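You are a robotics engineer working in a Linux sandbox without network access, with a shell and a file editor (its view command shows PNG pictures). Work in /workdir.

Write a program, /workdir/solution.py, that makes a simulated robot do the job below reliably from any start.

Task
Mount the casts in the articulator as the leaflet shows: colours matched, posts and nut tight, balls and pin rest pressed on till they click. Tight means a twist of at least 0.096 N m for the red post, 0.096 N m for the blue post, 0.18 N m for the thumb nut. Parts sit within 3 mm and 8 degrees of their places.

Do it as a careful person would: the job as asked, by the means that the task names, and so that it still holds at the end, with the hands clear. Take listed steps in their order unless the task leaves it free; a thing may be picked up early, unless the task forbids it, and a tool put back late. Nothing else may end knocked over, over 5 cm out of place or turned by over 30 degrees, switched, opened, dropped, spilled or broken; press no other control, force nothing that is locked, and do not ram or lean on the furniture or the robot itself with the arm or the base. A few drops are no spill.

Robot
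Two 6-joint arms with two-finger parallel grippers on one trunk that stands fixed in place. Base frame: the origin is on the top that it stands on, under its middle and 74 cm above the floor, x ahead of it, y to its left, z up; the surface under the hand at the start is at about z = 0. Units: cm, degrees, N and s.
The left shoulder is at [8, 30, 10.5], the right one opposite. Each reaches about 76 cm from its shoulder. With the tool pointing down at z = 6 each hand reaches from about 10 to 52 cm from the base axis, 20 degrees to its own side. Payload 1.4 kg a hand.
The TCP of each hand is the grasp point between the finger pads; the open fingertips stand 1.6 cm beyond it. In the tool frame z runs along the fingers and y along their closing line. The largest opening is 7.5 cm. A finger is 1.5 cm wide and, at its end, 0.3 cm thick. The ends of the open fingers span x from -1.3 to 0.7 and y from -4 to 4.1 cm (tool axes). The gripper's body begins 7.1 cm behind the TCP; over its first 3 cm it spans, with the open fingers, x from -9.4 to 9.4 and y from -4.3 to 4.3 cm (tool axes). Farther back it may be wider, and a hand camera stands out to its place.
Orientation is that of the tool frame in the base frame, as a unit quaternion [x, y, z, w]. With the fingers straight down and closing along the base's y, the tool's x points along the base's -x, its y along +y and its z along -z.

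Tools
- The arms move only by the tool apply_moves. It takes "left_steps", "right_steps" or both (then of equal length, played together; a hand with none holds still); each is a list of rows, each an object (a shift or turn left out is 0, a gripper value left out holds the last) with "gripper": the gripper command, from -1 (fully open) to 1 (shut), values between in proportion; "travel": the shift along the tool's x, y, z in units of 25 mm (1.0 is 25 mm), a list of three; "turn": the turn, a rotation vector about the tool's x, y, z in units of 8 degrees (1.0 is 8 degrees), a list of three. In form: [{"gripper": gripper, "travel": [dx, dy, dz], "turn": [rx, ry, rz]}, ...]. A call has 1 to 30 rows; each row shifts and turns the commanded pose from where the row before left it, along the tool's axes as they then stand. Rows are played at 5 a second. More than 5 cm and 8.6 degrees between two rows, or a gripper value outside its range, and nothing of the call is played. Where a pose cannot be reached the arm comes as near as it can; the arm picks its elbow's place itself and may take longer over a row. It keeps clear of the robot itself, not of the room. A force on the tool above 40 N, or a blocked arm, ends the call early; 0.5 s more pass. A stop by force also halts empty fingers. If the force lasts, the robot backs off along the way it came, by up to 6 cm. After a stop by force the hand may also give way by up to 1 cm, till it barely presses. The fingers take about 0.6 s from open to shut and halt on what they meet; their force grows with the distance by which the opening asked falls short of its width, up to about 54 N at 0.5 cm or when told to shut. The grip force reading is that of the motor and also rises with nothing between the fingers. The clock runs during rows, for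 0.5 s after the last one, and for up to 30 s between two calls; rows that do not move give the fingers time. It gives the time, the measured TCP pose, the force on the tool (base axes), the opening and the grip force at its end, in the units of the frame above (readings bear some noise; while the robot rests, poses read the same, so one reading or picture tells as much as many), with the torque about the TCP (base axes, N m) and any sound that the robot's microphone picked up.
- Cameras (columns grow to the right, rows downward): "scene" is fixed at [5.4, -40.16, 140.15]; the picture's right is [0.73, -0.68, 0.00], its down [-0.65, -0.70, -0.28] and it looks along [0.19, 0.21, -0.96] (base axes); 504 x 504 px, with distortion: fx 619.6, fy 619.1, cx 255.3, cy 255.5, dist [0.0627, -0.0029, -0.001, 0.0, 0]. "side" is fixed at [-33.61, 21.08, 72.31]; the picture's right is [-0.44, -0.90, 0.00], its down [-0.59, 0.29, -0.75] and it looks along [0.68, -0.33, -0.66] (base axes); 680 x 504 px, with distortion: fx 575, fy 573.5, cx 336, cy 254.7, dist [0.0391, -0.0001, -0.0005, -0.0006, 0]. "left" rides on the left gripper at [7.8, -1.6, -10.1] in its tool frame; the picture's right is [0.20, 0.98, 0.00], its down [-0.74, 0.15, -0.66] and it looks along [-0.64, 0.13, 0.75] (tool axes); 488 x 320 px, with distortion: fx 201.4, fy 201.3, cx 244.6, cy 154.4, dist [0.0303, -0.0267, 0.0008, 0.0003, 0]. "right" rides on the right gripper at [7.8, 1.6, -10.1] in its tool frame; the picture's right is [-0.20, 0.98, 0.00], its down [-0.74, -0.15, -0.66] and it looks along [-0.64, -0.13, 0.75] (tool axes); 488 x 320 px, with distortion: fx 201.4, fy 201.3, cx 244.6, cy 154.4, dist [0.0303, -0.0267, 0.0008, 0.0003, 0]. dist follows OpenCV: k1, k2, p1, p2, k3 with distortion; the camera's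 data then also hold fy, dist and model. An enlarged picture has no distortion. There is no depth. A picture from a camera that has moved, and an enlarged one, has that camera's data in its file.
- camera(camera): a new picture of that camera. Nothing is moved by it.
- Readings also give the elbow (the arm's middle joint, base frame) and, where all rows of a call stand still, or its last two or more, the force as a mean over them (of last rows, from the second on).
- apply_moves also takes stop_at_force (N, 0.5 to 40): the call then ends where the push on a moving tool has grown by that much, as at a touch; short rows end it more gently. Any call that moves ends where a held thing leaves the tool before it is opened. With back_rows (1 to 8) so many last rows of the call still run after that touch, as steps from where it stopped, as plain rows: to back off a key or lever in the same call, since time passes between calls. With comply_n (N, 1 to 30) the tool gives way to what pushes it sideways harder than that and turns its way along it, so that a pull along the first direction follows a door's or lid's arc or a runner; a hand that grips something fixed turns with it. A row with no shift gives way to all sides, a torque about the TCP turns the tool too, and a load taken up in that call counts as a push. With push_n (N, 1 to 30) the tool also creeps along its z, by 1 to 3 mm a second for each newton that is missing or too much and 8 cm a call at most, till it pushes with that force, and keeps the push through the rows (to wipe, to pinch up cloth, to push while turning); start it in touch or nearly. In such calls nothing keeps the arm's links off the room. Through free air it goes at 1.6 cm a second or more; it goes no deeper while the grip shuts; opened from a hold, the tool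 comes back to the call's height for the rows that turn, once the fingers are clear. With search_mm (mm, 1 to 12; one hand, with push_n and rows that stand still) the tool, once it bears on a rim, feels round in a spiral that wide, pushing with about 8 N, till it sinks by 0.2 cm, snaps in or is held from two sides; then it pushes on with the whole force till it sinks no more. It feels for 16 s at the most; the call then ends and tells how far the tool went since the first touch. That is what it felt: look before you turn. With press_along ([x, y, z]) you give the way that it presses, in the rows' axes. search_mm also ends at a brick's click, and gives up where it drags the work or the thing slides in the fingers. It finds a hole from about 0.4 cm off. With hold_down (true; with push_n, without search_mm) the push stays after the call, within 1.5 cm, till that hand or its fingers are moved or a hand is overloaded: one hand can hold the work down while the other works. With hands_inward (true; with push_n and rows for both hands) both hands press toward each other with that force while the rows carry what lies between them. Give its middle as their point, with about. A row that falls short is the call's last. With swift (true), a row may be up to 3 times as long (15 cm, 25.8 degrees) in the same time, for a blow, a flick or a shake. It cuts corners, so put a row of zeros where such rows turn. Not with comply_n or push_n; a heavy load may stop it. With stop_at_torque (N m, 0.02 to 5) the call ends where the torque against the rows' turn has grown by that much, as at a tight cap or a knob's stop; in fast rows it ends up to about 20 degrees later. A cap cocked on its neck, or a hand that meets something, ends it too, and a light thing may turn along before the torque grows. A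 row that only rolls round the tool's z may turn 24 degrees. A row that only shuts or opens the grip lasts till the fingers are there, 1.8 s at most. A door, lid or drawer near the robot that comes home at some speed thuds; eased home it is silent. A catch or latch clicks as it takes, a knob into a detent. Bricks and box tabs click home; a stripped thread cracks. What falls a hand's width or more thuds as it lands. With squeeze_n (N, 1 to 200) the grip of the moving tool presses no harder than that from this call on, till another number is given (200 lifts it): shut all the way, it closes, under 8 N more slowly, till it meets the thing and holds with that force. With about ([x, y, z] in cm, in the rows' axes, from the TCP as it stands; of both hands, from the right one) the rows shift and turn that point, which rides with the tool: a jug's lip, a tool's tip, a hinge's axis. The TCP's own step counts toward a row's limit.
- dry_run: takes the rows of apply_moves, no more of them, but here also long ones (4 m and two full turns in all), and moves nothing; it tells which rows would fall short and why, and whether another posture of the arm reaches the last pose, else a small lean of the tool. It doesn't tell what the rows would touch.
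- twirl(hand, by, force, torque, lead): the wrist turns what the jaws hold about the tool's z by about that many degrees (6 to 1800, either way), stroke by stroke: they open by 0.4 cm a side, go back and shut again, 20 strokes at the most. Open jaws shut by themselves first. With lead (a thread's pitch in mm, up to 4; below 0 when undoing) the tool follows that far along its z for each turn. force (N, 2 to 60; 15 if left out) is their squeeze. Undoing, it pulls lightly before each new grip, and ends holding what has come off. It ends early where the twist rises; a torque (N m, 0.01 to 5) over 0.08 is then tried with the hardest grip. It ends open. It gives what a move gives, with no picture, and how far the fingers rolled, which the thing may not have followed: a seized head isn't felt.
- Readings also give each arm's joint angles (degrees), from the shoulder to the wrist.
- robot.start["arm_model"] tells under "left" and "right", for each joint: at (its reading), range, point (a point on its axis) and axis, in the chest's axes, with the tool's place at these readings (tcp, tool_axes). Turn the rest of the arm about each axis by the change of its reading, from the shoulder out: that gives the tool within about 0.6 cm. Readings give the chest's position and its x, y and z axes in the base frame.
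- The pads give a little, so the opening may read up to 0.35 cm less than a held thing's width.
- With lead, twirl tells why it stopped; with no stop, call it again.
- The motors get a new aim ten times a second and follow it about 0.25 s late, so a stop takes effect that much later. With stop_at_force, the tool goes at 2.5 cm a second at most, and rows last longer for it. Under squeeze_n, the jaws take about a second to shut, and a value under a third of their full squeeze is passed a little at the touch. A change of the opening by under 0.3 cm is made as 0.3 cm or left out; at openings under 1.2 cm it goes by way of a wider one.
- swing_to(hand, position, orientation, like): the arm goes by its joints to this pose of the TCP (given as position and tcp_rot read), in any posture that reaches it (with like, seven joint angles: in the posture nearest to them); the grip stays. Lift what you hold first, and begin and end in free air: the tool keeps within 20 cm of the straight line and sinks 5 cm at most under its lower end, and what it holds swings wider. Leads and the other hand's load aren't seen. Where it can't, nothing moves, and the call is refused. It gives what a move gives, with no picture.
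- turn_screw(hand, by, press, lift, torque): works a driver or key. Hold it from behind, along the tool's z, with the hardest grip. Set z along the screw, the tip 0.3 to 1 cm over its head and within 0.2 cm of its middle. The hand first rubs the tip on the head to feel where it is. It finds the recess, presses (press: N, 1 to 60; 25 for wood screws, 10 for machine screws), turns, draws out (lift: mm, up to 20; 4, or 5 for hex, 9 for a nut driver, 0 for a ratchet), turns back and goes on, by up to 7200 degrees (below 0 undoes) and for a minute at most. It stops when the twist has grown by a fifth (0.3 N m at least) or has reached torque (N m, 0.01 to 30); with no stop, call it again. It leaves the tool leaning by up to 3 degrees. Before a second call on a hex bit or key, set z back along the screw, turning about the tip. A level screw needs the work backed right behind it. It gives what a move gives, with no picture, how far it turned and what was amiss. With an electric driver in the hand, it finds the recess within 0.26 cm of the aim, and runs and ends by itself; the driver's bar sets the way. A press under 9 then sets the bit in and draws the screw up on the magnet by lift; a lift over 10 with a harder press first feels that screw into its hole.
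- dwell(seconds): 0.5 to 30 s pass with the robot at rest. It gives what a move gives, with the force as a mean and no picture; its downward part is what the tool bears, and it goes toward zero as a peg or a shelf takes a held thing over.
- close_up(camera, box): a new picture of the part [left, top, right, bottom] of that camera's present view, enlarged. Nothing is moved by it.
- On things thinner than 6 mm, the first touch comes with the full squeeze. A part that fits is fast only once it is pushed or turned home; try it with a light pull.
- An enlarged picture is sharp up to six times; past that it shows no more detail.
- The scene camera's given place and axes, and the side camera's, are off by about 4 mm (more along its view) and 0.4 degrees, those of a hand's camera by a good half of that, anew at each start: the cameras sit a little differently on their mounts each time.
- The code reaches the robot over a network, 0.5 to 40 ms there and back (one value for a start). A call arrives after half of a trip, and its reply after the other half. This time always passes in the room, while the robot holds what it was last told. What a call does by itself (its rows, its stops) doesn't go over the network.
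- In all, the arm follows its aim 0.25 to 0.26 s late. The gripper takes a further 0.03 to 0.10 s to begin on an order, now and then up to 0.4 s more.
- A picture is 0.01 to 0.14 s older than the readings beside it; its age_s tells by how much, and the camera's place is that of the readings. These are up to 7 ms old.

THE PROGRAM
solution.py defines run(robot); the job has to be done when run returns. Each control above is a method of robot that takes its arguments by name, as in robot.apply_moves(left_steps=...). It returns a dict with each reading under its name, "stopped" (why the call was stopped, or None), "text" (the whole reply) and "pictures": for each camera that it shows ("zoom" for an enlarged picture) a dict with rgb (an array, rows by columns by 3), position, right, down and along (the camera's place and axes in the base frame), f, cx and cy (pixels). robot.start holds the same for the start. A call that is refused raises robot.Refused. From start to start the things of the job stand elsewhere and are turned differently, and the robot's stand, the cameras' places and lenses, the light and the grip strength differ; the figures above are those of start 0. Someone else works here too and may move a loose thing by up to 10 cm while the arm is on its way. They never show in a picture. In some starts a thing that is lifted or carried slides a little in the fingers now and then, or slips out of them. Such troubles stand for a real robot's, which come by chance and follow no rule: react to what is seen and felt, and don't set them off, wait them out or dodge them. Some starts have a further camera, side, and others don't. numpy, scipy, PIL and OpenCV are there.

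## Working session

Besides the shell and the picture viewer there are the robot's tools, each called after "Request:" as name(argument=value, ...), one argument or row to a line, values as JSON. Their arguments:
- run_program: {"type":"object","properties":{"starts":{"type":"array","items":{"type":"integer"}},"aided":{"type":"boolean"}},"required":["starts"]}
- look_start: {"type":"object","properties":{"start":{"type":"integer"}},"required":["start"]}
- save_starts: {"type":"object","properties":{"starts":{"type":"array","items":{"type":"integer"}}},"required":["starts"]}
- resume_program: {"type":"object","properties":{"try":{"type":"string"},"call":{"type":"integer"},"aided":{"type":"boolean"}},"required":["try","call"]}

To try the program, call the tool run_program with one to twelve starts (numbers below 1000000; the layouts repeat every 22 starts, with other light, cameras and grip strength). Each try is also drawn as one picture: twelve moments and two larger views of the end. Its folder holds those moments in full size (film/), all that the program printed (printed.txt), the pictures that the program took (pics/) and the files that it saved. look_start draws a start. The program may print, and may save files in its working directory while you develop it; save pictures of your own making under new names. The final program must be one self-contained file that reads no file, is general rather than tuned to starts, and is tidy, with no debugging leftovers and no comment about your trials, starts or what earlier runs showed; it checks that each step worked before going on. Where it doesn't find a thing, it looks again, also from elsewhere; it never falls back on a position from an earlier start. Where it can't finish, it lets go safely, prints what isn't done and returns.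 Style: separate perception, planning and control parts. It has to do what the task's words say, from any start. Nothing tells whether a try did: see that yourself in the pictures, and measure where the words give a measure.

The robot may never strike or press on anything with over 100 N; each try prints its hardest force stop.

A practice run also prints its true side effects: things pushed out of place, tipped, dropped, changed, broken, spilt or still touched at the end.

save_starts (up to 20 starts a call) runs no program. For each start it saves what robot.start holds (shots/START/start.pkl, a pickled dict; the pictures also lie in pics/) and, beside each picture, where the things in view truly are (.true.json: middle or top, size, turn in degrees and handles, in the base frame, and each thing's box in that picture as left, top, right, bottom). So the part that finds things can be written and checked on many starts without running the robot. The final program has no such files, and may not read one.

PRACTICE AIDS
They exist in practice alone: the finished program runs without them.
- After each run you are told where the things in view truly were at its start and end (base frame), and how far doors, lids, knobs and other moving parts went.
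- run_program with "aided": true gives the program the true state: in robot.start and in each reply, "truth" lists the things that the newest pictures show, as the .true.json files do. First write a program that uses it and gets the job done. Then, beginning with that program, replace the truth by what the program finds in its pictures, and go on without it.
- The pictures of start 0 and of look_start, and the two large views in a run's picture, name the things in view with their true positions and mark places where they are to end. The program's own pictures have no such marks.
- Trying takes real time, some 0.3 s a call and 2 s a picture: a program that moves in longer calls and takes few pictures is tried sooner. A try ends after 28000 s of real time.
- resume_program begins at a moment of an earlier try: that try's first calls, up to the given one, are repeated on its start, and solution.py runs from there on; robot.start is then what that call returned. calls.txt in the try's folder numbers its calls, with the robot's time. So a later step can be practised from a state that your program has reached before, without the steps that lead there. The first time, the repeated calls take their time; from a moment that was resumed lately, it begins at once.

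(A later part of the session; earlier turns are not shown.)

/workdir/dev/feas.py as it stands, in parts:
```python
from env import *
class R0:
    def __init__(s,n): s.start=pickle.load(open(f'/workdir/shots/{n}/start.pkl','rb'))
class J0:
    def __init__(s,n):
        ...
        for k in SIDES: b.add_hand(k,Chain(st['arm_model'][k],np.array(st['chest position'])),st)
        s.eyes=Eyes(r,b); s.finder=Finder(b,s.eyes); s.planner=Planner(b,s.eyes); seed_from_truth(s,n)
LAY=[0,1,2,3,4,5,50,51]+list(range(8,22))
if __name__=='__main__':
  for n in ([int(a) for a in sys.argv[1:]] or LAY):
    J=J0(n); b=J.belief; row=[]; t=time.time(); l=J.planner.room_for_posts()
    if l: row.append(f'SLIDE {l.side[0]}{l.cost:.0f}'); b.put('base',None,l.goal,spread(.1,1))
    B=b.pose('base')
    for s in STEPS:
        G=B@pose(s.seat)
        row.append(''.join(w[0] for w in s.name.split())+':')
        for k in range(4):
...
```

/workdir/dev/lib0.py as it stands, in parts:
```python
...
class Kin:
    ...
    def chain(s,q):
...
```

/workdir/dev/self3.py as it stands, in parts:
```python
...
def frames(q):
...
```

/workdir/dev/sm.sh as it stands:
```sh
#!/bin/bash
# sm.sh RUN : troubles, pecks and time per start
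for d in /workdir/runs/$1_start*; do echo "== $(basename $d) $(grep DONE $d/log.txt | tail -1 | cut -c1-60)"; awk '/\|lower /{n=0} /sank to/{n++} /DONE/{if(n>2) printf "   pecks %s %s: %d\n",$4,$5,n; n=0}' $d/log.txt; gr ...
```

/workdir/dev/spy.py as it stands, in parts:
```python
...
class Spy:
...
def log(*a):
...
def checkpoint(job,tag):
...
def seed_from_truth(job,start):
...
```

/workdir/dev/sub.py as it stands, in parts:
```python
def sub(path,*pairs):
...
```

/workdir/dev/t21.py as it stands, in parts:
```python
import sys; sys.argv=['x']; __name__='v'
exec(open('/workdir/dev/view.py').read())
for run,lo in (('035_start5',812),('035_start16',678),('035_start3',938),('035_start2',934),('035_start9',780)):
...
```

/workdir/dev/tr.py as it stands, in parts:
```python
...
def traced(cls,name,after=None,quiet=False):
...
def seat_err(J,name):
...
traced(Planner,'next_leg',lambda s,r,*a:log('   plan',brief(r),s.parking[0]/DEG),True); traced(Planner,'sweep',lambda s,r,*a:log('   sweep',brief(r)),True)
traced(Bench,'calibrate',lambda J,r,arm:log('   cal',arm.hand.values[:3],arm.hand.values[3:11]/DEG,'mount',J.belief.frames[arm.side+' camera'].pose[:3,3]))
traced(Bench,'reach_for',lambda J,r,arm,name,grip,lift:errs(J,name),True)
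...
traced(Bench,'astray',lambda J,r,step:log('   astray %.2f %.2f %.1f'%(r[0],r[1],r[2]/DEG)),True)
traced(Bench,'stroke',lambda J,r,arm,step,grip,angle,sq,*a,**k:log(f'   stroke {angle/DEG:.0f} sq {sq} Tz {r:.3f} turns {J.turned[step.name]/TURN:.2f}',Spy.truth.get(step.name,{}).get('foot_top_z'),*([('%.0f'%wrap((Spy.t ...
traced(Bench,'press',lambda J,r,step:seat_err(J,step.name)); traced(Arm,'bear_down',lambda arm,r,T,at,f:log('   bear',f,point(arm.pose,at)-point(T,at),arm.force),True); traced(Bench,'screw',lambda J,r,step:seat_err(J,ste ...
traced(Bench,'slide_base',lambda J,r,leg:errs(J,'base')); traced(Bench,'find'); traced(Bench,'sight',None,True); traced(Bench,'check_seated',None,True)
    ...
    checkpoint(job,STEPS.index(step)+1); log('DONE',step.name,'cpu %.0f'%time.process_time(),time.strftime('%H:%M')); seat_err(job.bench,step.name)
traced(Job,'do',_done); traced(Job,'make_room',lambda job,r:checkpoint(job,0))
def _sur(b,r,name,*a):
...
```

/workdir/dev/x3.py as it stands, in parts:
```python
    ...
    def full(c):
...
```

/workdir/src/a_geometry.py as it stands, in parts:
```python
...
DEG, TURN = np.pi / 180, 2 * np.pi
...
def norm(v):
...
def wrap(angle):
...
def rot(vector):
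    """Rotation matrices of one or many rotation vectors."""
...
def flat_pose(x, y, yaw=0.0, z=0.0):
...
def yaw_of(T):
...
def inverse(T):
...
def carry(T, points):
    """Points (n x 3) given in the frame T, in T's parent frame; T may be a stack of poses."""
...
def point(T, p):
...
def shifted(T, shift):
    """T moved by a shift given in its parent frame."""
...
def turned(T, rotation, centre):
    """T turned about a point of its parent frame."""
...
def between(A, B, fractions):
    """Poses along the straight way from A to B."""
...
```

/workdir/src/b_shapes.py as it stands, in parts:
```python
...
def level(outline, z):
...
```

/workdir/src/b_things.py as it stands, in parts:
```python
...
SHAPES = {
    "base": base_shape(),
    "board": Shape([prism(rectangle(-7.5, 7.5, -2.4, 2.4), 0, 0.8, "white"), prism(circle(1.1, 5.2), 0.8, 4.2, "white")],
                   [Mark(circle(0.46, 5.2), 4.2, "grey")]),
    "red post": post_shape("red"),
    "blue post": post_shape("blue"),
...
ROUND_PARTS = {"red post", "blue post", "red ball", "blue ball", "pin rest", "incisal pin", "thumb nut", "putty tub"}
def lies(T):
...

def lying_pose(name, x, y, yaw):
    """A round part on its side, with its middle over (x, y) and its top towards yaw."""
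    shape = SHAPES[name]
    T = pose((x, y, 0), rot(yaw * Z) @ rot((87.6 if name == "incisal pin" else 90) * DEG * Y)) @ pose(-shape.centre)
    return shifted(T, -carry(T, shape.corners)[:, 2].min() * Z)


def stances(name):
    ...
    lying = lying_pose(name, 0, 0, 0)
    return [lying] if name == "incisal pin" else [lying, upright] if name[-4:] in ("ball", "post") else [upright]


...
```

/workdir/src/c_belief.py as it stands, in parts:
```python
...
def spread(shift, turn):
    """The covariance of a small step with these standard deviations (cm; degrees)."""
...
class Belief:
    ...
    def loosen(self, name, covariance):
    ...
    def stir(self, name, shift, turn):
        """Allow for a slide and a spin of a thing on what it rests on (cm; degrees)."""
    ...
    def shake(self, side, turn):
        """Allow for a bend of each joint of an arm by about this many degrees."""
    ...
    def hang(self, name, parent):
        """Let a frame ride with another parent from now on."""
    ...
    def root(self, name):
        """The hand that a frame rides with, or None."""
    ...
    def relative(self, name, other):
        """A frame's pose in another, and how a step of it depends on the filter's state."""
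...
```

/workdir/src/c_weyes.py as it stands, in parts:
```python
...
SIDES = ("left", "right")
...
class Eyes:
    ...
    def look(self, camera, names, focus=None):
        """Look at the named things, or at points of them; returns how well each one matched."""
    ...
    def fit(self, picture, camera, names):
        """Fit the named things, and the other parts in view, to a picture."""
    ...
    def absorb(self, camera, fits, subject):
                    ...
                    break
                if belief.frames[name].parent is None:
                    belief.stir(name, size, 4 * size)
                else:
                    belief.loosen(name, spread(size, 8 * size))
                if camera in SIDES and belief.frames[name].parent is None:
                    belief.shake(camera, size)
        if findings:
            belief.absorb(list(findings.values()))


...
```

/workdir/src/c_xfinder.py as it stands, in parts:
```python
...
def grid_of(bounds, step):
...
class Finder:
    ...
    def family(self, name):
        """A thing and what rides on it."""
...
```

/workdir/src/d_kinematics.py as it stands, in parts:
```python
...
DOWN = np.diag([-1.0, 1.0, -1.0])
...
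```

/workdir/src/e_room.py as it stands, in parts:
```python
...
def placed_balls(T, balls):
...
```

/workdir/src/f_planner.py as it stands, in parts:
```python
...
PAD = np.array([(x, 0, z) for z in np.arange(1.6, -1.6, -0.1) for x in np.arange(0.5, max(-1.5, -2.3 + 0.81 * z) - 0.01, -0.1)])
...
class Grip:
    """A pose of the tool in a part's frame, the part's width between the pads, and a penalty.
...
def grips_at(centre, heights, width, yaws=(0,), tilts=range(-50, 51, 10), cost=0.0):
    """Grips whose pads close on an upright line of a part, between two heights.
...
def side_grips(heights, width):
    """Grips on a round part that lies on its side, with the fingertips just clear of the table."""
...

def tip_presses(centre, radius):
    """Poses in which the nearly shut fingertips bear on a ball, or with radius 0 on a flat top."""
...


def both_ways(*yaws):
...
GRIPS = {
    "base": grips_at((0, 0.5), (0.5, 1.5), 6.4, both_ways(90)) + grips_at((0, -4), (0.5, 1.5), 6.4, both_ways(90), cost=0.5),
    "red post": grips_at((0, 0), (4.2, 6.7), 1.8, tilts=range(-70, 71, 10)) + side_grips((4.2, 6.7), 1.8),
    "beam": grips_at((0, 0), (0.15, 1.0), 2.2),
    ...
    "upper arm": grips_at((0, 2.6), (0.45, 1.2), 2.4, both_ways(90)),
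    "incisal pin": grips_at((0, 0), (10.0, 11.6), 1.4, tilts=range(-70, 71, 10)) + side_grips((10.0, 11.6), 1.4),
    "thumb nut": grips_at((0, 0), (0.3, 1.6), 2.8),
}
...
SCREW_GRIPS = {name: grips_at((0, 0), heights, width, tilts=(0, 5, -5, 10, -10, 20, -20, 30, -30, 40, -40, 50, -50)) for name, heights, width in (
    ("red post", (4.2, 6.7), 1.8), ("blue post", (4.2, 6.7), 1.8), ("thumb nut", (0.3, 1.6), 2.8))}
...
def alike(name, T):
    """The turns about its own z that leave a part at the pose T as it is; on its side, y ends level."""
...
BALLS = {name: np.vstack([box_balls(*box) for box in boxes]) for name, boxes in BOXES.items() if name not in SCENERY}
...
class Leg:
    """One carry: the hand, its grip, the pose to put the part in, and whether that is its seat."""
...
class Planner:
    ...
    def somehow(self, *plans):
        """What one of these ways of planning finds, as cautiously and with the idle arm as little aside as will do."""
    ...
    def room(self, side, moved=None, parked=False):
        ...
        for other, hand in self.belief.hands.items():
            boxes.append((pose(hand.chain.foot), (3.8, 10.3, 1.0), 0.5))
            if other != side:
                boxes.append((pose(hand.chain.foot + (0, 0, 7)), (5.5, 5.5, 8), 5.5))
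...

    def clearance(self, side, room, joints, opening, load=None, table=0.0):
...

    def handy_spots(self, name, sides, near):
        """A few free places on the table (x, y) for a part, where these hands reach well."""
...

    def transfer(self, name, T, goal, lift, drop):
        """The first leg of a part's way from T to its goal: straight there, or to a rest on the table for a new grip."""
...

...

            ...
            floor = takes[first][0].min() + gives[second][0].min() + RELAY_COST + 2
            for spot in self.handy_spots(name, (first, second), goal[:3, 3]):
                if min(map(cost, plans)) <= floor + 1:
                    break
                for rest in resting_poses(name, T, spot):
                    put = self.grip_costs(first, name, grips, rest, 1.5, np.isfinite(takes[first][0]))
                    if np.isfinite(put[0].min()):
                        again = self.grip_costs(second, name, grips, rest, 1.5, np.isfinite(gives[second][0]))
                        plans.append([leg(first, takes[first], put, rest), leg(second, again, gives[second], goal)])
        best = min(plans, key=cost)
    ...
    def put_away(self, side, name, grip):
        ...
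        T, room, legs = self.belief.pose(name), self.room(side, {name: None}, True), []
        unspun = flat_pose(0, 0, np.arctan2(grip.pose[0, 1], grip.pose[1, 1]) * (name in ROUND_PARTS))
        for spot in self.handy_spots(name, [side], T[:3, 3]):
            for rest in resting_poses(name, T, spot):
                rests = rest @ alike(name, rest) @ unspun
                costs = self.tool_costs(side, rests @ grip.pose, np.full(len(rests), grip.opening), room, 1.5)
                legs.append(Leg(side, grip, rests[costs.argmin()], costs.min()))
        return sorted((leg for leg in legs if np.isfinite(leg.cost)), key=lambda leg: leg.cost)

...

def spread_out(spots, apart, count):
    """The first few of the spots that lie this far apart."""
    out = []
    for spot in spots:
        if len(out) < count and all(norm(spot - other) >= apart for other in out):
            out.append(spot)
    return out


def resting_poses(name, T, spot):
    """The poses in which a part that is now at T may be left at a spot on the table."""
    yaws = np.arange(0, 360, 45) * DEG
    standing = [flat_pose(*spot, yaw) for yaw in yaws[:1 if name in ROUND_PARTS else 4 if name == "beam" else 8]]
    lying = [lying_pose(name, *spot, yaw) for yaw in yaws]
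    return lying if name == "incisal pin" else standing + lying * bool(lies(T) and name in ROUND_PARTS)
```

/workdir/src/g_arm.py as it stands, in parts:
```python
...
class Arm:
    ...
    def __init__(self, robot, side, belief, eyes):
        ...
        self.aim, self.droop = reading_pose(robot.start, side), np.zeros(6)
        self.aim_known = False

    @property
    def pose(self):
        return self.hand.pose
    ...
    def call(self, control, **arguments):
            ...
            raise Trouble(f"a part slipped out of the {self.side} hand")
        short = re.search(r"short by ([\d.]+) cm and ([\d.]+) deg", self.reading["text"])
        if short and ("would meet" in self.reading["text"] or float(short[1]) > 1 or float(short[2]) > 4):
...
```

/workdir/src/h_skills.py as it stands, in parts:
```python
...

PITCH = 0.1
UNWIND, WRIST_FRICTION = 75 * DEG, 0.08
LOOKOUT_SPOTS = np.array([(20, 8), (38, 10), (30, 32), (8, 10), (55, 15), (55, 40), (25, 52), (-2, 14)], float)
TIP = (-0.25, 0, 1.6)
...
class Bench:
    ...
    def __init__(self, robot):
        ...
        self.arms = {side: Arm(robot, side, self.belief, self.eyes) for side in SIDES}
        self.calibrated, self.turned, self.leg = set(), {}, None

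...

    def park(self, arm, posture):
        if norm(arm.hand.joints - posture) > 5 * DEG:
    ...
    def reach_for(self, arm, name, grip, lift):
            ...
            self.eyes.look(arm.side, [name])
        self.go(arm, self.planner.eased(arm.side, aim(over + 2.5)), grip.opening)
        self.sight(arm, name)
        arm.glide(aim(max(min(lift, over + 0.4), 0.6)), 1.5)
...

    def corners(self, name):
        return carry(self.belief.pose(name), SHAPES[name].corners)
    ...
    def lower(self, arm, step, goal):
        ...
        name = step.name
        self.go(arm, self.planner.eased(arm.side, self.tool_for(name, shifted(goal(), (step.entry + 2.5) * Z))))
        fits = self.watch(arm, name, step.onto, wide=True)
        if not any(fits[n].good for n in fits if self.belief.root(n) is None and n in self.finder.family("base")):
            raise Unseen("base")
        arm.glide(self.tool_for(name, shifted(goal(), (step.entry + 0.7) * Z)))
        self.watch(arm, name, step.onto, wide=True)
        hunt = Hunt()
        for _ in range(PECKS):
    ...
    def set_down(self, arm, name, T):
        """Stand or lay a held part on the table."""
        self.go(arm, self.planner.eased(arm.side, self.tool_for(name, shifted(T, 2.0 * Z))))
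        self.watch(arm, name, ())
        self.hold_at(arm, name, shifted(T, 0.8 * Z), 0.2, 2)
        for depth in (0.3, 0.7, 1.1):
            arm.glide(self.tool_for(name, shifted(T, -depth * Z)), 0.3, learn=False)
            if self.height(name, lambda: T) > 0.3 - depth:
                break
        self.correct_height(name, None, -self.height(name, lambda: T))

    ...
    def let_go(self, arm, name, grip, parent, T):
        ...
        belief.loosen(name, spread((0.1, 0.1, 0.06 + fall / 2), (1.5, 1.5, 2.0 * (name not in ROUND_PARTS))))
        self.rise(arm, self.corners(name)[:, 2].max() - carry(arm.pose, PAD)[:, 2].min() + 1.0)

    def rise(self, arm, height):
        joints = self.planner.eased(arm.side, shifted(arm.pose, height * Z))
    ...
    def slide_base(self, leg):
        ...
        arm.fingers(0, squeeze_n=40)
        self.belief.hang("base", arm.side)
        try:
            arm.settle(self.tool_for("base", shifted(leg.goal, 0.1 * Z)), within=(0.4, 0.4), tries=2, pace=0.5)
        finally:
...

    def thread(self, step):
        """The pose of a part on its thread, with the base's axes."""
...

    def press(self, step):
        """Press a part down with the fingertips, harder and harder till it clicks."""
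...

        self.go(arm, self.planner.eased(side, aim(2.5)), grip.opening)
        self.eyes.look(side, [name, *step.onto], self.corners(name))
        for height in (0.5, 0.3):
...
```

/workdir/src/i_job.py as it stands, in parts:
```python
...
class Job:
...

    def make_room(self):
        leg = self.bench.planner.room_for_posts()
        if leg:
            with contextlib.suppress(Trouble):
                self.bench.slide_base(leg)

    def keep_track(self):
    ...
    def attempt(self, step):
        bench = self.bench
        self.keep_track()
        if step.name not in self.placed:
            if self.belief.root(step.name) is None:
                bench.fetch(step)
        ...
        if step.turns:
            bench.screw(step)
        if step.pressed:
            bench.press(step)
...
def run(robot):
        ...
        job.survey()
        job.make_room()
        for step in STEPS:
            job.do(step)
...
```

View /workdir/pics/m1.png

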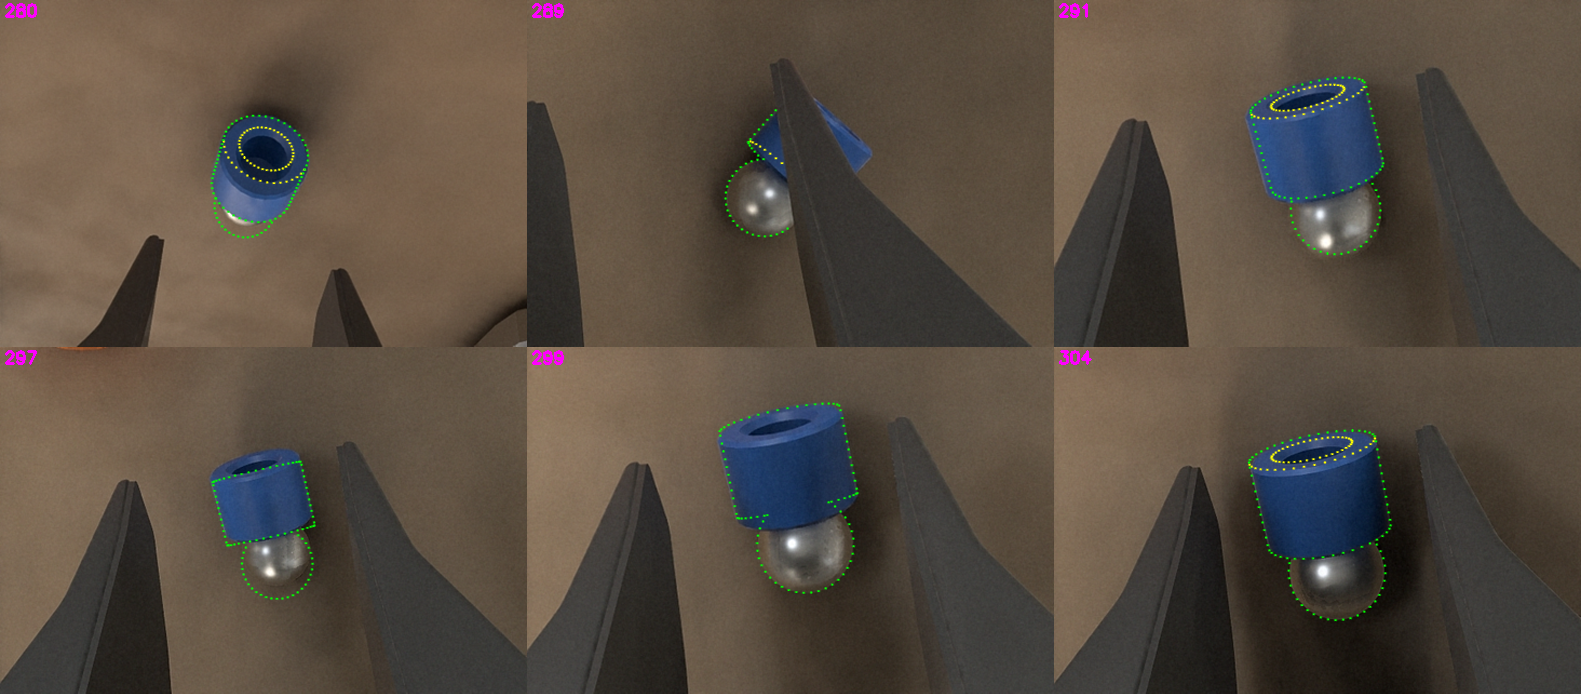

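```bash
cd /workdir
cat > /tmp/e.py <<'EOF'
import sys; sys.path.insert(0,'/workdir/dev')
from sub import *
sub('src/b_things.py',
'''def lying_pose(name, x, y, yaw):
    """A round part on its side, with its middle over (x, y) and its top towards yaw."""
    shape = SHAPES[name]
    T = pose((x, y, 0), rot(yaw * Z) @ rot((87.6 if name == "incisal pin" else 90) * DEG * Y)) @ pose(-shape.centre)
''','''def lying_pose(name, x, y, yaw, nod=0):
    """A round part on its side, with its middle over (x, y) and its top towards yaw, dipped by nod degrees."""
    shape = SHAPES[name]
    T = pose((x, y, 0), rot(yaw * Z) @ rot((nod + (87.6 if name == "incisal pin" else 90)) * DEG * Y)) @ pose(-shape.centre)
''',
'''    return [lying] if name == "incisal pin" else [lying, upright] if name[-4:] in ("ball", "post") else [upright]
''','''    if "ball" in name:
        return [lying, lying_pose(name, 0, 0, 0, 17), upright]
    return [lying] if name == "incisal pin" else [lying, upright] if "post" in name else [upright]
''')
sub('src/c_weyes.py',
'''                if belief.frames[name].parent is None:
                    belief.stir(name, size, 4 * size)
                else:
                    belief.loosen(name, spread(size, 8 * size))
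                if camera in SIDES and belief.frames[name].parent is None:
                    belief.shake(camera, size)
''','''                if belief.frames[name].parent or lies(belief.pose(name)):
                    belief.loosen(name, spread(size, 12 * size))
                else:
                    belief.stir(name, size, 4 * size)
                if camera in SIDES and belief.frames[name].parent is None:
                    belief.shake(camera, size)
''')
sub('src/g_arm.py','''        short = re.search''','''        if " leant on " in self.reading["text"] and control != "dwell" and not self.backing_off:
            raise Trouble(f"the {self.side} arm touched something")
        short = re.search''',
'''        self.aim_known = False

    @property
    def pose''','''        self.aim_known = self.backing_off = False

    @property
    def pose''')
sub('src/f_planner.py',
'''            boxes.append((pose(hand.chain.foot), (3.8, 10.3, 1.0), 0.5))
''','''            boxes += [(T @ pose(hand.chain.foot), (3.7, 10.1, 6.7), 0.1) for T in (np.eye(4), hand.footing)]
''',
'''def tip_presses(''','''def end_grips(length):
    """Grips on both ends of a short round part that lies on its side."""
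    along = rot(90 * DEG * Y) @ rot(90 * DEG * Z)
    return [Grip(pose(length / 2 * Z, inverse(pose(rotation=along))[:3, :3]) @ grip.pose, length, 1.0)
            for grip in grips_at((0, 0), (-0.65, 0.5), length, both_ways(0))]


def tip_presses(''',
'''    "incisal pin": grips_at((0, 0), (10.0, 11.6), 1.4, tilts=range(-70, 71, 10)) + side_grips((10.0, 11.6), 1.4),
''','''    "incisal pin": grips_at((0, 0), (10.0, 11.6), 1.4, tilts=range(-35, 16, 5))
    + grips_at((0, 0), (10.0, 11.6), 1.4, tilts=(-60, -50, -40, 30, 40, 50), cost=4) + side_grips((10.0, 11.6), 1.4),
''',
'''    "base": grips_at((0, 0.5), (0.5, 1.5), 6.4, both_ways(90)) + grips_at((0, -4), (0.5, 1.5), 6.4, both_ways(90), cost=0.5),
    "upper arm": [g''','''    "red ball": end_grips(2.58),
    "blue ball": end_grips(2.58),
    "upper arm": [g''')
between('src/f_planner.py','    def handy_spots','    def transfer','''    def handy_rests(self, name, T, sides, near):
        """For each of a few places that these hands reach well: the free poses in which a part at T may be left there."""
        spots = grid_of([(14, -45), (52, 46)], 3.0)
        rests = pose(level(spots, 0))[:, None] @ resting_poses(name, T)
        balls, free, awkward = placed_balls(rests.reshape(-1, 4, 4), BALLS[name]), np.inf, 0.05 * norm(spots - near[:2])
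        for side in sides:
            room, outward = self.room(side, {name: None}, True), spots - self.belief.hands[side].chain.foot[:2]
            free = np.minimum(free, room.clearance(balls, np.inf).reshape(len(spots), -1))
            tools = pose(level(spots, 3), rot(np.arctan2(*outward.T[::-1])[:, None] * Z) @ rot(-10 * DEG * Y) @ DOWN)
            awkward += (np.abs(norm(outward) - 34) + self.tool_costs(side, tools, np.full(len(spots), 5.0), room, 3)) / len(sides)
        order = np.argsort(awkward - 2 * free.mean(1))
        order = order[np.isfinite(awkward[order]) & (free[order].max(1) > 2)]
        return [rests[k][free[k] > 2] for k in order[spread_out(spots[order], 7, 6)]]

''')
sub('src/f_planner.py',
'''            for spot in self.handy_spots(name, (first, second), goal[:3, 3]):
                if min(map(cost, plans)) <= floor + 1:
                    break
                for rest in resting_poses(name, T, spot):
''','''            if min(map(cost, plans)) <= floor + 1:
                break
            for rests in self.handy_rests(name, T, {first, second}, goal[:3, 3]):
                if min(map(cost, plans)) <= floor + 1:
                    break
                for rest in rests:
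''',
'''        unspun = flat_pose(0, 0, np.arctan2(grip.pose[0, 1], grip.pose[1, 1]) * (name in ROUND_PARTS))
        for spot in self.handy_spots(name, [side], T[:3, 3]):
            for rest in resting_poses(name, T, spot):
                rests = rest @ alike(name, rest) @ unspun
                costs = self.tool_costs(side, rests @ grip.pose, np.full(len(rests), grip.opening), room, 1.5)
                legs.append(Leg(side, grip, rests[costs.argmin()], costs.min()))
''','''        for rest in itertools.chain(*self.handy_rests(name, T, [side], T[:3, 3])):
            rests = rest @ alike(name, np.eye(4))
            costs = self.tool_costs(side, rests @ grip.pose, np.full(len(rests), grip.opening), room, 1.5)
            costs[np.abs((rests @ grip.pose)[:, 2, 1]) > 0.14] = np.inf
            legs.append(Leg(side, grip, rests[costs.argmin()], costs.min()))
''')
between('src/f_planner.py','def spread_out',None,'''def spread_out(spots, apart, count):
    """The numbers of the first few spots that lie this far apart."""
    out = []
    for k, spot in enumerate(spots):
        if len(out) < count and (norm(spots[out] - spot) >= apart).all():
            out.append(k)
    return out


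def resting_poses(name, T):
    """The poses in which a part that is now at T may be left on the table, with its middle over the origin."""
    yaws = np.arange(0, 360, 45) * DEG
    count = 0 if name == "incisal pin" else 1 if name in ROUND_PARTS else 4 if name == "beam" else 8
    standing = [flat_pose(0, 0, yaw) for yaw in yaws[:count]]
    may_lie = name == "incisal pin" or lies(T) and name in ROUND_PARTS
    return np.array(standing + [lying_pose(name, 0, 0, yaw) for yaw in yaws if may_lie])
''')
EOF
cat dev/sub.py; sed -n 1,118p src/a_geometry.py | grep -n "^def \|^[A-Z_, ]* =" 
```

```text
def sub(path,*pairs):
    path='/workdir/'+path; s=open(path).read()
    for a,b in zip(pairs[::2],pairs[1::2]):
        assert a in s,(path,a); s=s.replace(a,b)
    open(path,'w').write(s)
def between(path,a,b,new):
    path='/workdir/'+path; s=open(path).read(); i=s.index(a); j=s.index(b,i+1) if b else len(s)
    open(path,'w').write(s[:i]+new+s[j:])
22:DEG, TURN = np.pi / 180, 2 * np.pi
23:X, Y, Z = np.eye(3)
26:def norm(v):
30:def unit(v):
34:def wrap(angle):
38:def rot(vector):
43:def rotvec(matrix):
47:def turn_onto(a, b):
53:def pose(position=(0, 0, 0), rotation=np.eye(3)):
60:def flat_pose(x, y, yaw=0.0, z=0.0):
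64:def yaw_of(T):
68:def inverse(T):
73:def carry(T, points):
78:def point(T, p):
82:def shifted(T, shift):
87:def turned(T, rotation, centre):
92:def nudge(step):
97:def step_of(T):
101:def adjoint(T):
109:def between(A, B, fractions):
116:def gap(A, B):
```

```bash
cd /workdir; python3 - <<'EOF'
s=open('/tmp/e.py').read()
a=s.index("sub('src/g_arm.py'"); b=s.index("sub('src/f_planner.py'")
s=s[:a]+'''sub('src/g_arm.py',"""        short = re.search""","""        leant, self.leaning = self.leaning, " leant on " in self.reading["text"]
        if self.leaning and not leant:
            raise Trouble(f"the {self.side} arm touched something")
        short = re.search""",
"""        self.aim_known = False

    @property
    def pose""","""        self.aim_known = self.leaning = False

    @property
    def pose""")
'''+s[b:]
s=s.replace('''    along = rot(90 * DEG * Y) @ rot(90 * DEG * Z)
    return [Grip(pose(length / 2 * Z, inverse(pose(rotation=along))[:3, :3]) @ grip.pose, length, 1.0)
            for grip in grips_at((0, 0), (-0.65, 0.5), length, both_ways(0))]
''','''    lying = pose(length / 2 * Z, np.array([-Y, Z, -X]).T)
    return [Grip(lying @ grip.pose, length, 1.0) for grip in grips_at((0, 0), (-0.65, 0.5), length, both_ways(0))]
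''')
s+='''
sub('src/f_planner.py',"""    def tool_costs(""","""    def over(self, side, T, heights, opening):
        \\"\\"\\"The posture at the first of these heights over a pose that the arm reaches freely, or else at the last.\\"\\"\\"
        room, load = self.room(side), self.load(side)
        for height in heights:
            joints = self.eased(side, shifted(T, height * Z))
            if joints is not None and self.clearance(side, room, joints[None], opening, load)[0] > 0:
                break
        return joints

    def tool_costs(""")
'''
open('/tmp/e.py','w').write(s)
EOF
python3 /tmp/e.py; cat > /tmp/e.py <<'EOF'
import sys; sys.path.insert(0,'/workdir/dev')
from sub import *
sub('src/h_skills.py',
'UNWIND, WRIST_FRICTION = 75 * DEG, 0.08\n','WRIST_FRICTION = 0.08\nSTACK = "lower cast", "wax bite", "upper cast", "orange plate"\n',
'self.calibrated, self.turned, self.leg = set(), {}, None','self.calibrated, self.turned, self.leg, self.base_slid = set(), {}, None, False',
'''    def park(self, arm, posture):''','''    def go_over(self, arm, T, height, opening=None):
        """Go to well over a pose, and at least to a little over this height above it."""
        self.go(arm, self.planner.over(arm.side, T, height + np.array([2.5, 1.5, 0.8]), opening or arm.opening), opening)

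    def park(self, arm, posture):''',
'''        self.go(arm, self.planner.eased(arm.side, aim(over + 2.5)), grip.opening)
''','''        self.go_over(arm, aim(), over, grip.opening)
''',
'''        self.go(arm, self.planner.eased(arm.side, self.tool_for(name, shifted(goal(), (step.entry + 2.5) * Z))))
        fits = self.watch(arm, name, step.onto, wide=True)
        if not any(fits[n].good for n in fits if self.belief.root(n) is None and n in self.finder.family("base")):
            raise Unseen("base")
        arm.glide(self.tool_for(name, shifted(goal(), (step.entry + 0.7) * Z)))
        self.watch(arm, name, step.onto, wide=True)
''','''        self.go_over(arm, self.tool_for(name, goal()), step.entry)
        self.watch_base(arm, step)
        arm.glide(self.tool_for(name, shifted(goal(), (step.entry + 0.7) * Z)))
        self.watch_base(arm, step)
''',
'''    def corners(self, name):''','''    def watch_base(self, arm, step):
        """Take a wide look at a held part over its seat, and make sure that the articulator is still there."""
        fits = self.watch(arm, step.name, step.onto, wide=True)
        in_view = [fits[name] for name in self.finder.family("base") if name in fits and fits[name].length > 5]
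        if in_view and not any(fit.good for fit in in_view):
            raise Unseen("base")

    def corners(self, name):''',
'''        self.go(arm, self.planner.eased(arm.side, self.tool_for(name, shifted(T, 2.0 * Z))))
''','''        self.go_over(arm, self.tool_for(name, T), 0)
''',
'''        for depth in (0.3, 0.7, 1.1):
            arm.glide(self.tool_for(name, shifted(T, -depth * Z)), 0.3, learn=False)
            if self.height(name, lambda: T) > 0.3 - depth:
                break
''','''        for depth in (0.1, 0.45, 0.8, 1.15):
            before = arm.pose[2, 3]
            arm.glide(self.tool_for(name, shifted(T, -depth * Z)), 0.3, learn=False)
            if depth > 0.1 and arm.pose[2, 3] > before - 0.18:
                break
''',
'''        self.belief.hang("base", arm.side)
''','''        self.belief.hang("base", arm.side)
        self.base_slid = True
''',
'''        self.go(arm, self.planner.eased(side, aim(2.5)), grip.opening)
''','''        self.go_over(arm, aim(0), 0, grip.opening)
''',
'''        self.rise(arm, self.corners(name)[:, 2].max() - carry(arm.pose, PAD)[:, 2].min() + 1.0)

    def rise(''','''        self.rise_off(arm, name)

    def rise_off(self, arm, name):
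        self.rise(arm, self.corners(name)[:, 2].max() - carry(arm.pose, PAD)[:, 2].min() + 1.0)

    def rise(''')
between('src/h_skills.py','    def thread(self, step)','    def press(self, step)','')
s=open('src/h_skills.py').read().rstrip('\n')
s+='''


class Screwing:
    """One hand at work on a part that sits on its thread. Angles count clockwise."""

    def __init__(self, bench, step):
        self.bench, self.belief, self.step, self.name = bench, bench.belief, step, step.name
        way = bench.planner.somehow(lambda: bench.planner.sweep(self.name, self.thread(), SCREW_GRIPS[self.name]))
        if way is None:
            raise Trouble(f"no hand can turn the {self.name}")
        side, self.grip, self.reach = way
        self.arm, self.friction = bench.use(side), WRIST_FRICTION
        bench.turned.setdefault(self.name, 0.0)

    @property
    def to_go(self):
        return self.step.turns * TURN - self.bench.turned[self.name]

    def thread(self):
        """The pose of the part, with the base's axes."""
        return pose(self.belief.pose(self.name)[:3, 3], self.belief.pose("base")[:3, :3])

    def come(self):
        grip = replace(self.grip, pose=inverse(self.belief.pose(self.name)) @ self.thread() @ self.grip.pose)
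        self.bench.reach_for(self.arm, self.name, grip, 0.6)

    def clamp(self, squeeze):
        self.arm.fingers(0, squeeze_n=squeeze)
        if abs(self.arm.opening - self.grip.width) > 0.6:
            raise Unseen(self.name)

    def turn(self, start, end, sunk=-0.02, push=0.0):
        if start != end:
            angles = np.linspace(start, end, int(abs(end - start) / (8 * DEG)) + 2)
            spiral = pose(np.outer(angles * PITCH / TURN + sunk, -Z), rot(np.outer(angles, -Z)))
            self.arm.trace(self.thread() @ spiral @ self.grip.pose, push)

    def stroke(self, start, end, squeeze=HARDEST, push=0.0):
        """Grip at one angle, turn to another, let go and return; gives the twist met."""
        bench, arm, step = self.bench, self.arm, self.step
        self.turn(0, start)
        self.clamp(squeeze)
        self.turn(start, end, 0.08 * (end > start), push)
        twist = arm.twist
        bench.turned[self.name] += end - start
        arm.fingers(self.grip.opening)
        self.turn(end, 0)
        self.belief.loosen(self.name, spread((0.02, 0.02, 0.08), (0.2, 0.2, 0)))
        self.belief.stir("base", 0.05, 0.5)
        bench.watch(arm, self.name, step.onto)
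        bench.bed_in(step, step.rest * max(self.to_go / (step.turns * TURN), 0))
        arm.settle(self.thread() @ self.grip.pose, within=(0.15, 0.15), tries=2)
        return twist

    def run_down(self):
        """Turn the part to just short of its seat, and learn what twist the wrist reads by its own friction."""
        angle = self.to_go - 0.25 * TURN
        count = int(np.ceil(angle / self.reach))
        self.friction = np.median([self.stroke(0, angle / count, 20) for _ in range(count)] or [self.friction])

    def tighten(self, push=0.0):
        """Turn with the hardest grip till the twist has risen enough twice."""
        tight = 0
        while tight < 2 and self.to_go > -3 * TURN:
            twist = self.stroke(0, min(self.reach, 50 * DEG) if tight else self.reach, push=push)
            tight += twist - self.friction > self.step.twist
        self.bench.turned[self.name] = self.step.turns * TURN
        if not tight:
            raise Trouble(f"the {self.name} does not get tight")

    def run(self):
        self.come()
        self.run_down()
        self.tighten()
        self.bench.rise_off(self.arm, self.name)


class StackScrewing(Screwing):
    """Screws the nut on, which drags the loose stack of casts round with it and shifts it in its play."""

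    def stack_yaw(self):
        for name in STACK:
            self.belief.stir(name, 0.1, 5)
        names = ["upper cast", "upper arm", self.name]
        for camera in (self.arm.side, "scene"):
            if self.bench.eyes.look(camera, names, self.bench.corners("upper cast"))["upper cast"].good:
                break
        return yaw_of(self.belief.relative("upper cast", "base")[0])

    def tighten(self, push=14.0):
        """Turning the nut back drags the stack back, and a push holds it there while the nut is turned home."""
        yaw = self.stack_yaw()
        for _ in range(3):
            for _ in range(5):
                if yaw > 0:
                    break
                self.stroke(min(45 * DEG - 6 * yaw, self.reach), 0, push=-2.0)
                yaw = self.stack_yaw()
            super().tighten(push * (yaw < 4 * DEG))
            yaw = self.stack_yaw()
            if abs(yaw) < 4.5 * DEG:
                return
            self.stroke(min(90 * DEG, self.reach), 0)
            yaw = self.stack_yaw()
        super().tighten(push)

    def off_centre(self):
        names = ["upper arm", "beam", "base", self.name]
        for name in (*STACK, "upper arm", self.name):
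            self.belief.stir(name, 0.15, 1)
        for camera in self.bench.views_of(self.arm, self.name):
            self.bench.eyes.look(camera, names)
        return (self.belief.pose("upper arm") - self.belief.pose("base") @ SEATS["upper arm"])[:3, 3] * (1, 1, 0)

    def run(self):
        super().run()
        for _ in range(3):
            off = self.off_centre()
            if norm(off) < 0.12:
                return
            self.come()
            self.clamp(20)
            self.arm.settle(shifted(self.arm.pose, -off), within=(0.05, 0.2), tries=3)
            self.arm.fingers(self.grip.opening)
            self.bench.rise_off(self.arm, self.name)
'''
s=s.replace('PITCH = 0.1\n','PITCH, HARDEST = 0.1, 200\n')
open('src/h_skills.py','w').write(s)
sub('src/i_job.py',
'''    def make_room(self):
        leg = self.bench.planner.room_for_posts()
        if leg:
            with contextlib.suppress(Trouble):
                self.bench.slide_base(leg)
''','''    def get_ready(self):
        """Measure the errors of both arms, and slide the base a little if a stud is too near an arm's foot."""
        bench = self.bench
        for side in sorted(set(SIDES) - bench.calibrated, reverse=True):
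            bench.use(side)
        leg = None if self.placed or bench.base_slid or self.belief.root(STEPS[0].name) else bench.planner.room_for_posts()
        if leg:
            bench.slide_base(leg)
''',
'''        self.keep_track()
        if step.name not''','''        self.keep_track()
        self.get_ready()
        if step.name not''',
'            bench.screw(step)\n','            (Screwing if step.onto[0] == "base" else StackScrewing)(bench, step).run()\n',
'        job.make_room()\n','')
sub('dev/tr.py',"traced(Bench,'stroke',lambda J,r,arm,step,grip,angle,sq,*a,**k:log(f'   stroke {angle/DEG:.0f} sq {sq} Tz {r:.3f} turns {J.turned[step.name]/TURN:.2f}',Spy.truth.get(step.name,{}).get('foot_top_z'),*([('%.0f'%wrap((Spy.truth['upper cast']['yaw']-Spy.truth['base']['yaw'])*DEG).__truediv__(DEG))] if step.name=='thumb nut' and 'base' in Spy.truth else [])),True)",
"""def _tyaw(): return '%.0f'%(wrap((Spy.truth['upper cast']['yaw']-Spy.truth['base']['yaw'])*DEG)/DEG)
traced(Screwing,'stroke',lambda S,r,a,b,sq=200,push=0:log(f'   stroke {(b-a)/DEG:.0f} sq {sq} push {push} Tz {r:.3f} togo {S.to_go/TURN:.2f}',Spy.truth.get(S.name,{}).get('foot_top_z'),*([_tyaw()] if S.name=='thumb nut' else [])),True)
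traced(StackScrewing,'stack_yaw',lambda S,r:log('   stack yaw %.1f true'%(r/DEG),_tyaw()),True)
traced(StackScrewing,'off_centre',lambda S,r:[log('   off centre',S.belief.pose('base')[:3,:3].T@r)]+[seat_err(S.bench,n) for n in ('upper arm','orange plate')],True)""",
"traced(Bench,'screw',lambda J,r,step:seat_err(J,step.name))","traced(Screwing,'run',lambda S,r:seat_err(S.bench,S.name))",
"traced(Job,'make_room',lambda job,r:checkpoint(job,0))","traced(Job,'survey',lambda job,r:checkpoint(job,0))",
"traced(Bench,'calibrate',","traced(Bench,'place',lambda J,r,step:step.name=='thumb nut' and log('PLACED nut'),True)\ntraced(Bench,'calibrate',")
sub('dev/feas.py',"""    J=J0(n); b=J.belief; row=[]""","""    J=J0(n,MIRROR); b=J.belief; row=[]""",
"def __init__(s,n):\n        Spy.truth","def __init__(s,n,mirror=False):\n        Spy.truth",
"seed_from_truth(s,n)\n","""seed_from_truth(s,n)
        if SEED:
            rng=np.random.default_rng(SEED*100+n)
            for h in b.hands.values(): h.values[:11]=rng.normal(size=11)*np.r_[.7,.5,.25,np.array([.4,.4,.3,.2,.2,2.2,2.2,3.2])*DEG]
        if mirror:
            for k,f in b.frames.items():
                if k in SHAPES and f.parent is None and f.pose[2,3]>-100:
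                    c=point(f.pose,SHAPES[k].centre); ax=f.pose[:3,2] if lies(f.pose) and k!='leaflet' else f.pose[:3,0 if k in ('board','red post','blue post') else 1]
                    f.pose=shifted(turned(f.pose,rot(-2*np.arctan2(ax[1],ax[0])*Z),c),-2*c[1]*Y)
""","class R0:","SEED=int(os.environ.get('SEED',0)); MIRROR=bool(os.environ.get('MIRROR'))\nclass R0:")
EOF
python3 /tmp/e.py; python3 build.py; python3 dev/lint.py | tail -5; cd dev; (SEED=1 python3 feas.py > /tmp/f1.txt 2>&1 &  SEED=2 MIRROR=1 python3 feas.py > /tmp/f2.txt 2>&1; wait); cut -c1-200 /tmp/f1.txt; echo; grep -E "\-\-\-\-|!|Error|SLIDE" /tmp/f2.txt | cut -c1-200
```

```text
2799 lines
attr? close_up 868
attr? close_up 872
attr? Refused 2052
long lines 38 of 2799
0 [ 28. -14.] 133 bp:r2/r198 rp:r2/r198 b:r3 bb:l1(skew10)+l5 rb:r6 gp:r4 pr:r3 lc:r8 wb:r6 uc:r3 op:r3 ua:l2+r3 ip:r4 tn:r4/r198 4s
1 [32. -1.] 96 bp:l2/l198 rp:l2/l198 b:l3 bb:l5 rb:r3+r5 gp:r4 pr:l3 lc:r4 wb:r5 uc:r3 op:r3 ua:l5 ip:l4 tn:r3/l156 4s
2 [35.  8.] -137 bp:l3/l198 rp:l3/l198 b:l2+r4 bb:l3+r5 rb:l5 gp:r2+r3 pr:l4 lc:l7 wb:r3+l5 uc:l3 op:l3 ua:l4 ip:l4 tn:l3/l150 5s
3 [39. 12.] -14 bp:l3/l198 rp:l3/l198 b:l3 bb:l6 rb:l5 gp:l3+l4 pr:l5 lc:l6 wb:r2+r5 uc:l5 op:l3 ua:l4+r8 ip:l4 tn:l3/l150 5s
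4 [27. 24.] 176 bp:l3/l198 rp:l3/l198 b:l3 bb:l2(skew-10)+r6 rb:r6 gp:l5 pr:l4 lc:l2+l5 wb:l4+l4 uc:l3 op:l2 ua:l4+l5 ip:l4 tn:l3/l198 7s
5 [24. 12.] -169 bp:l2/l198 rp:l2/l198 b:l2 bb:l5 rb:r5 gp:r2+r3 pr:l4 lc:r4 wb:r2+l5 uc:l4 op:l3 ua:l2+l5 ip:l4 tn:l2/l198 5s
50 [35. 21.] -139 bp:l2/l198 rp:l2/l198 b:l2 bb:l5 rb:l6 gp:l4 pr:l3 lc:l2+l6 wb:l2+l5 uc:l2 op:l2 ua:l8 ip:l4 tn:l3/l198 6s
51 [ 31. -10.] 39 bp:r2/r198 rp:r2/r198 b:r2 bb:r2+l5 rb:r5 gp:r4 pr:l4 lc:r6 wb:r5 uc:r4 op:r2 ua:l3 ip:r4 tn:r3/r198 7s
8 [34.  8.] 111 bp:l2/l198 rp:l2/l198 b:l2 bb:l5 rb:r6 gp:l4 pr:l4 lc:l6 wb:r3+l4 uc:l3 op:l3 ua:l3+r4 ip:l4 tn:r3/l198 4s
9 [26. 24.] 158 SLIDE l2 bp:l2/l198 rp:l2/l198 b:l2 bb:l3+r5 rb:r5 gp:r2+l4 pr:l4 lc:l6 wb:l6 uc:l3 op:l4 ua:l3+r5 ip:l4 tn:l3/l198 6s
10 [36. 11.] 145 bp:l2/l198 rp:l2/l198 b:l3 bb:l5 rb:l3+l5 gp:l4 pr:l3 lc:r4 wb:r3+l4 uc:l3 op:l3 ua:l7 ip:l4 tn:l3/l198 7s
11 [35. 14.] 76 bp:l2/l198 rp:l2/l198 b:l3 bb:l5 rb:r5 gp:l4 pr:l3 lc:l3+l4 wb:l4 uc:l3 op:l3 ua:l3+l3 ip:l4 tn:r10!/l186 5s
12 [31.  8.] -96 bp:l3/l198 rp:l2/l198 b:l3 bb:l5 rb:l5 gp:r4 pr:l4 lc:r6 wb:r5 uc:r5 op:r3 ua:l5 ip:l4 tn:l3/l198 3s
13 [39. 17.] -93 bp:l3/l198 rp:l2/l198 b:l3 bb:l5 rb:r2+r4 gp:l2+r4 pr:l4 lc:l3+l6 wb:l5 uc:l3 op:l3 ua:l4 ip:l4 tn:l3/l198 9s
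14 [30. 17.] -141 bp:l3/l198 rp:l3/l198 b:l3 bb:l7 rb:r5 gp:r4 pr:l5 lc:l6 wb:r2+l5 uc:l3 op:l2 ua:l5 ip:l4 tn:l3/l198 4s
15 [36. 14.] 122 bp:l3/l198 rp:l3/l198 b:l3 bb:l4+r5 rb:r5 gp:l2+r3 pr:l4 lc:l7 wb:l4 uc:l5 op:l7 ua:l3+r4 ip:l4 tn:l3/l198 5s
16 [19. -3.] 102 bp:l2/l198 rp:l2/l198 b:l3 bb:l5 rb:r5 gp:r4 pr:l3 lc:r2+r4 wb:r4 uc:r3 op:r3 ua:l3+r3 ip:r4 tn:r3/r198 6s
17 [33. 18.] -78 bp:l2/l198 rp:l2/l198 b:l3 bb:l5 rb:l5 gp:l5 pr:l4 lc:r3+l6 wb:r5 uc:r6 op:l3 ua:l5 ip:l4 tn:l3/l192 6s
18 [ 22. -22.] 124 SLIDE r2 bp:r2/r198 rp:r2/r198 b:r3 bb:l5 rb:r9 gp:r4 pr:l4 lc:r3+r5 wb:r4 uc:r6+r3 op:r3 ua:l2+r4 ip:r4 tn:r3/r198 6s
19 [17.  7.] -73 bp:l2/l198 rp:l2/l198 b:l2 bb:l2+r5 rb:r5 gp:r5 pr:l4 lc:l2+l5 wb:r5 uc:r3 op:r3 ua:l4 ip:l4 tn:l3/l198 6s
20 [34.  9.] -59 bp:l3/l198 rp:l3/l198 b:l3 bb:l3+l5 rb:l6 gp:l5 pr:l3 lc:l2+l5 wb:r3+l4 uc:l3 op:l4 ua:l4 ip:l4 tn:r3/l162 9s
21 [37.  8.] 20 bp:l2/l198 rp:l2/l198 b:l2 bb:l5 rb:l1+r5 gp:l3 pr:l4 lc:l6 wb:r2(skew-10)+r7 uc:l2 op:l3 ua:l5 ip:l4 tn:l3/l198 4s

9 [ 26. -24.] 22 SLIDE r2 bp:r2/r198 rp:r2/r198 b:r2 bb:r2+l5 rb:l2+l5 gp:r8 pr:r4 lc:r6 wb:r6 uc:r2 op:r4 ua:r3+r5 ip:r4 tn:r3/r198 6s
11 [ 35. -14.] 104 bp:r2/r198 rp:r2/r198 b:r2 bb:r5 rb:l7 gp:r4 pr:r3 lc:r3+r4 wb:r4 uc:r3 op:r2 ua:r3+r3 ip:r4 tn:l7!!+r3/r198 6s
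18 [24. 24.] 56 SLIDE l3 bp:l2/l198 rp:l3/l60 b:l4 bb:r5(P-45) rb:l4+r5 gp:l4 pr:r2+r4 lc:l3+l6 wb:l4 uc:l6+l3 op:l3 ua:r2+l4 ip:l4 tn:l3/l150 8sgrep: warning: stray \ before -
grep: warning: stray \ before -
grep: warning: stray \ before -
```

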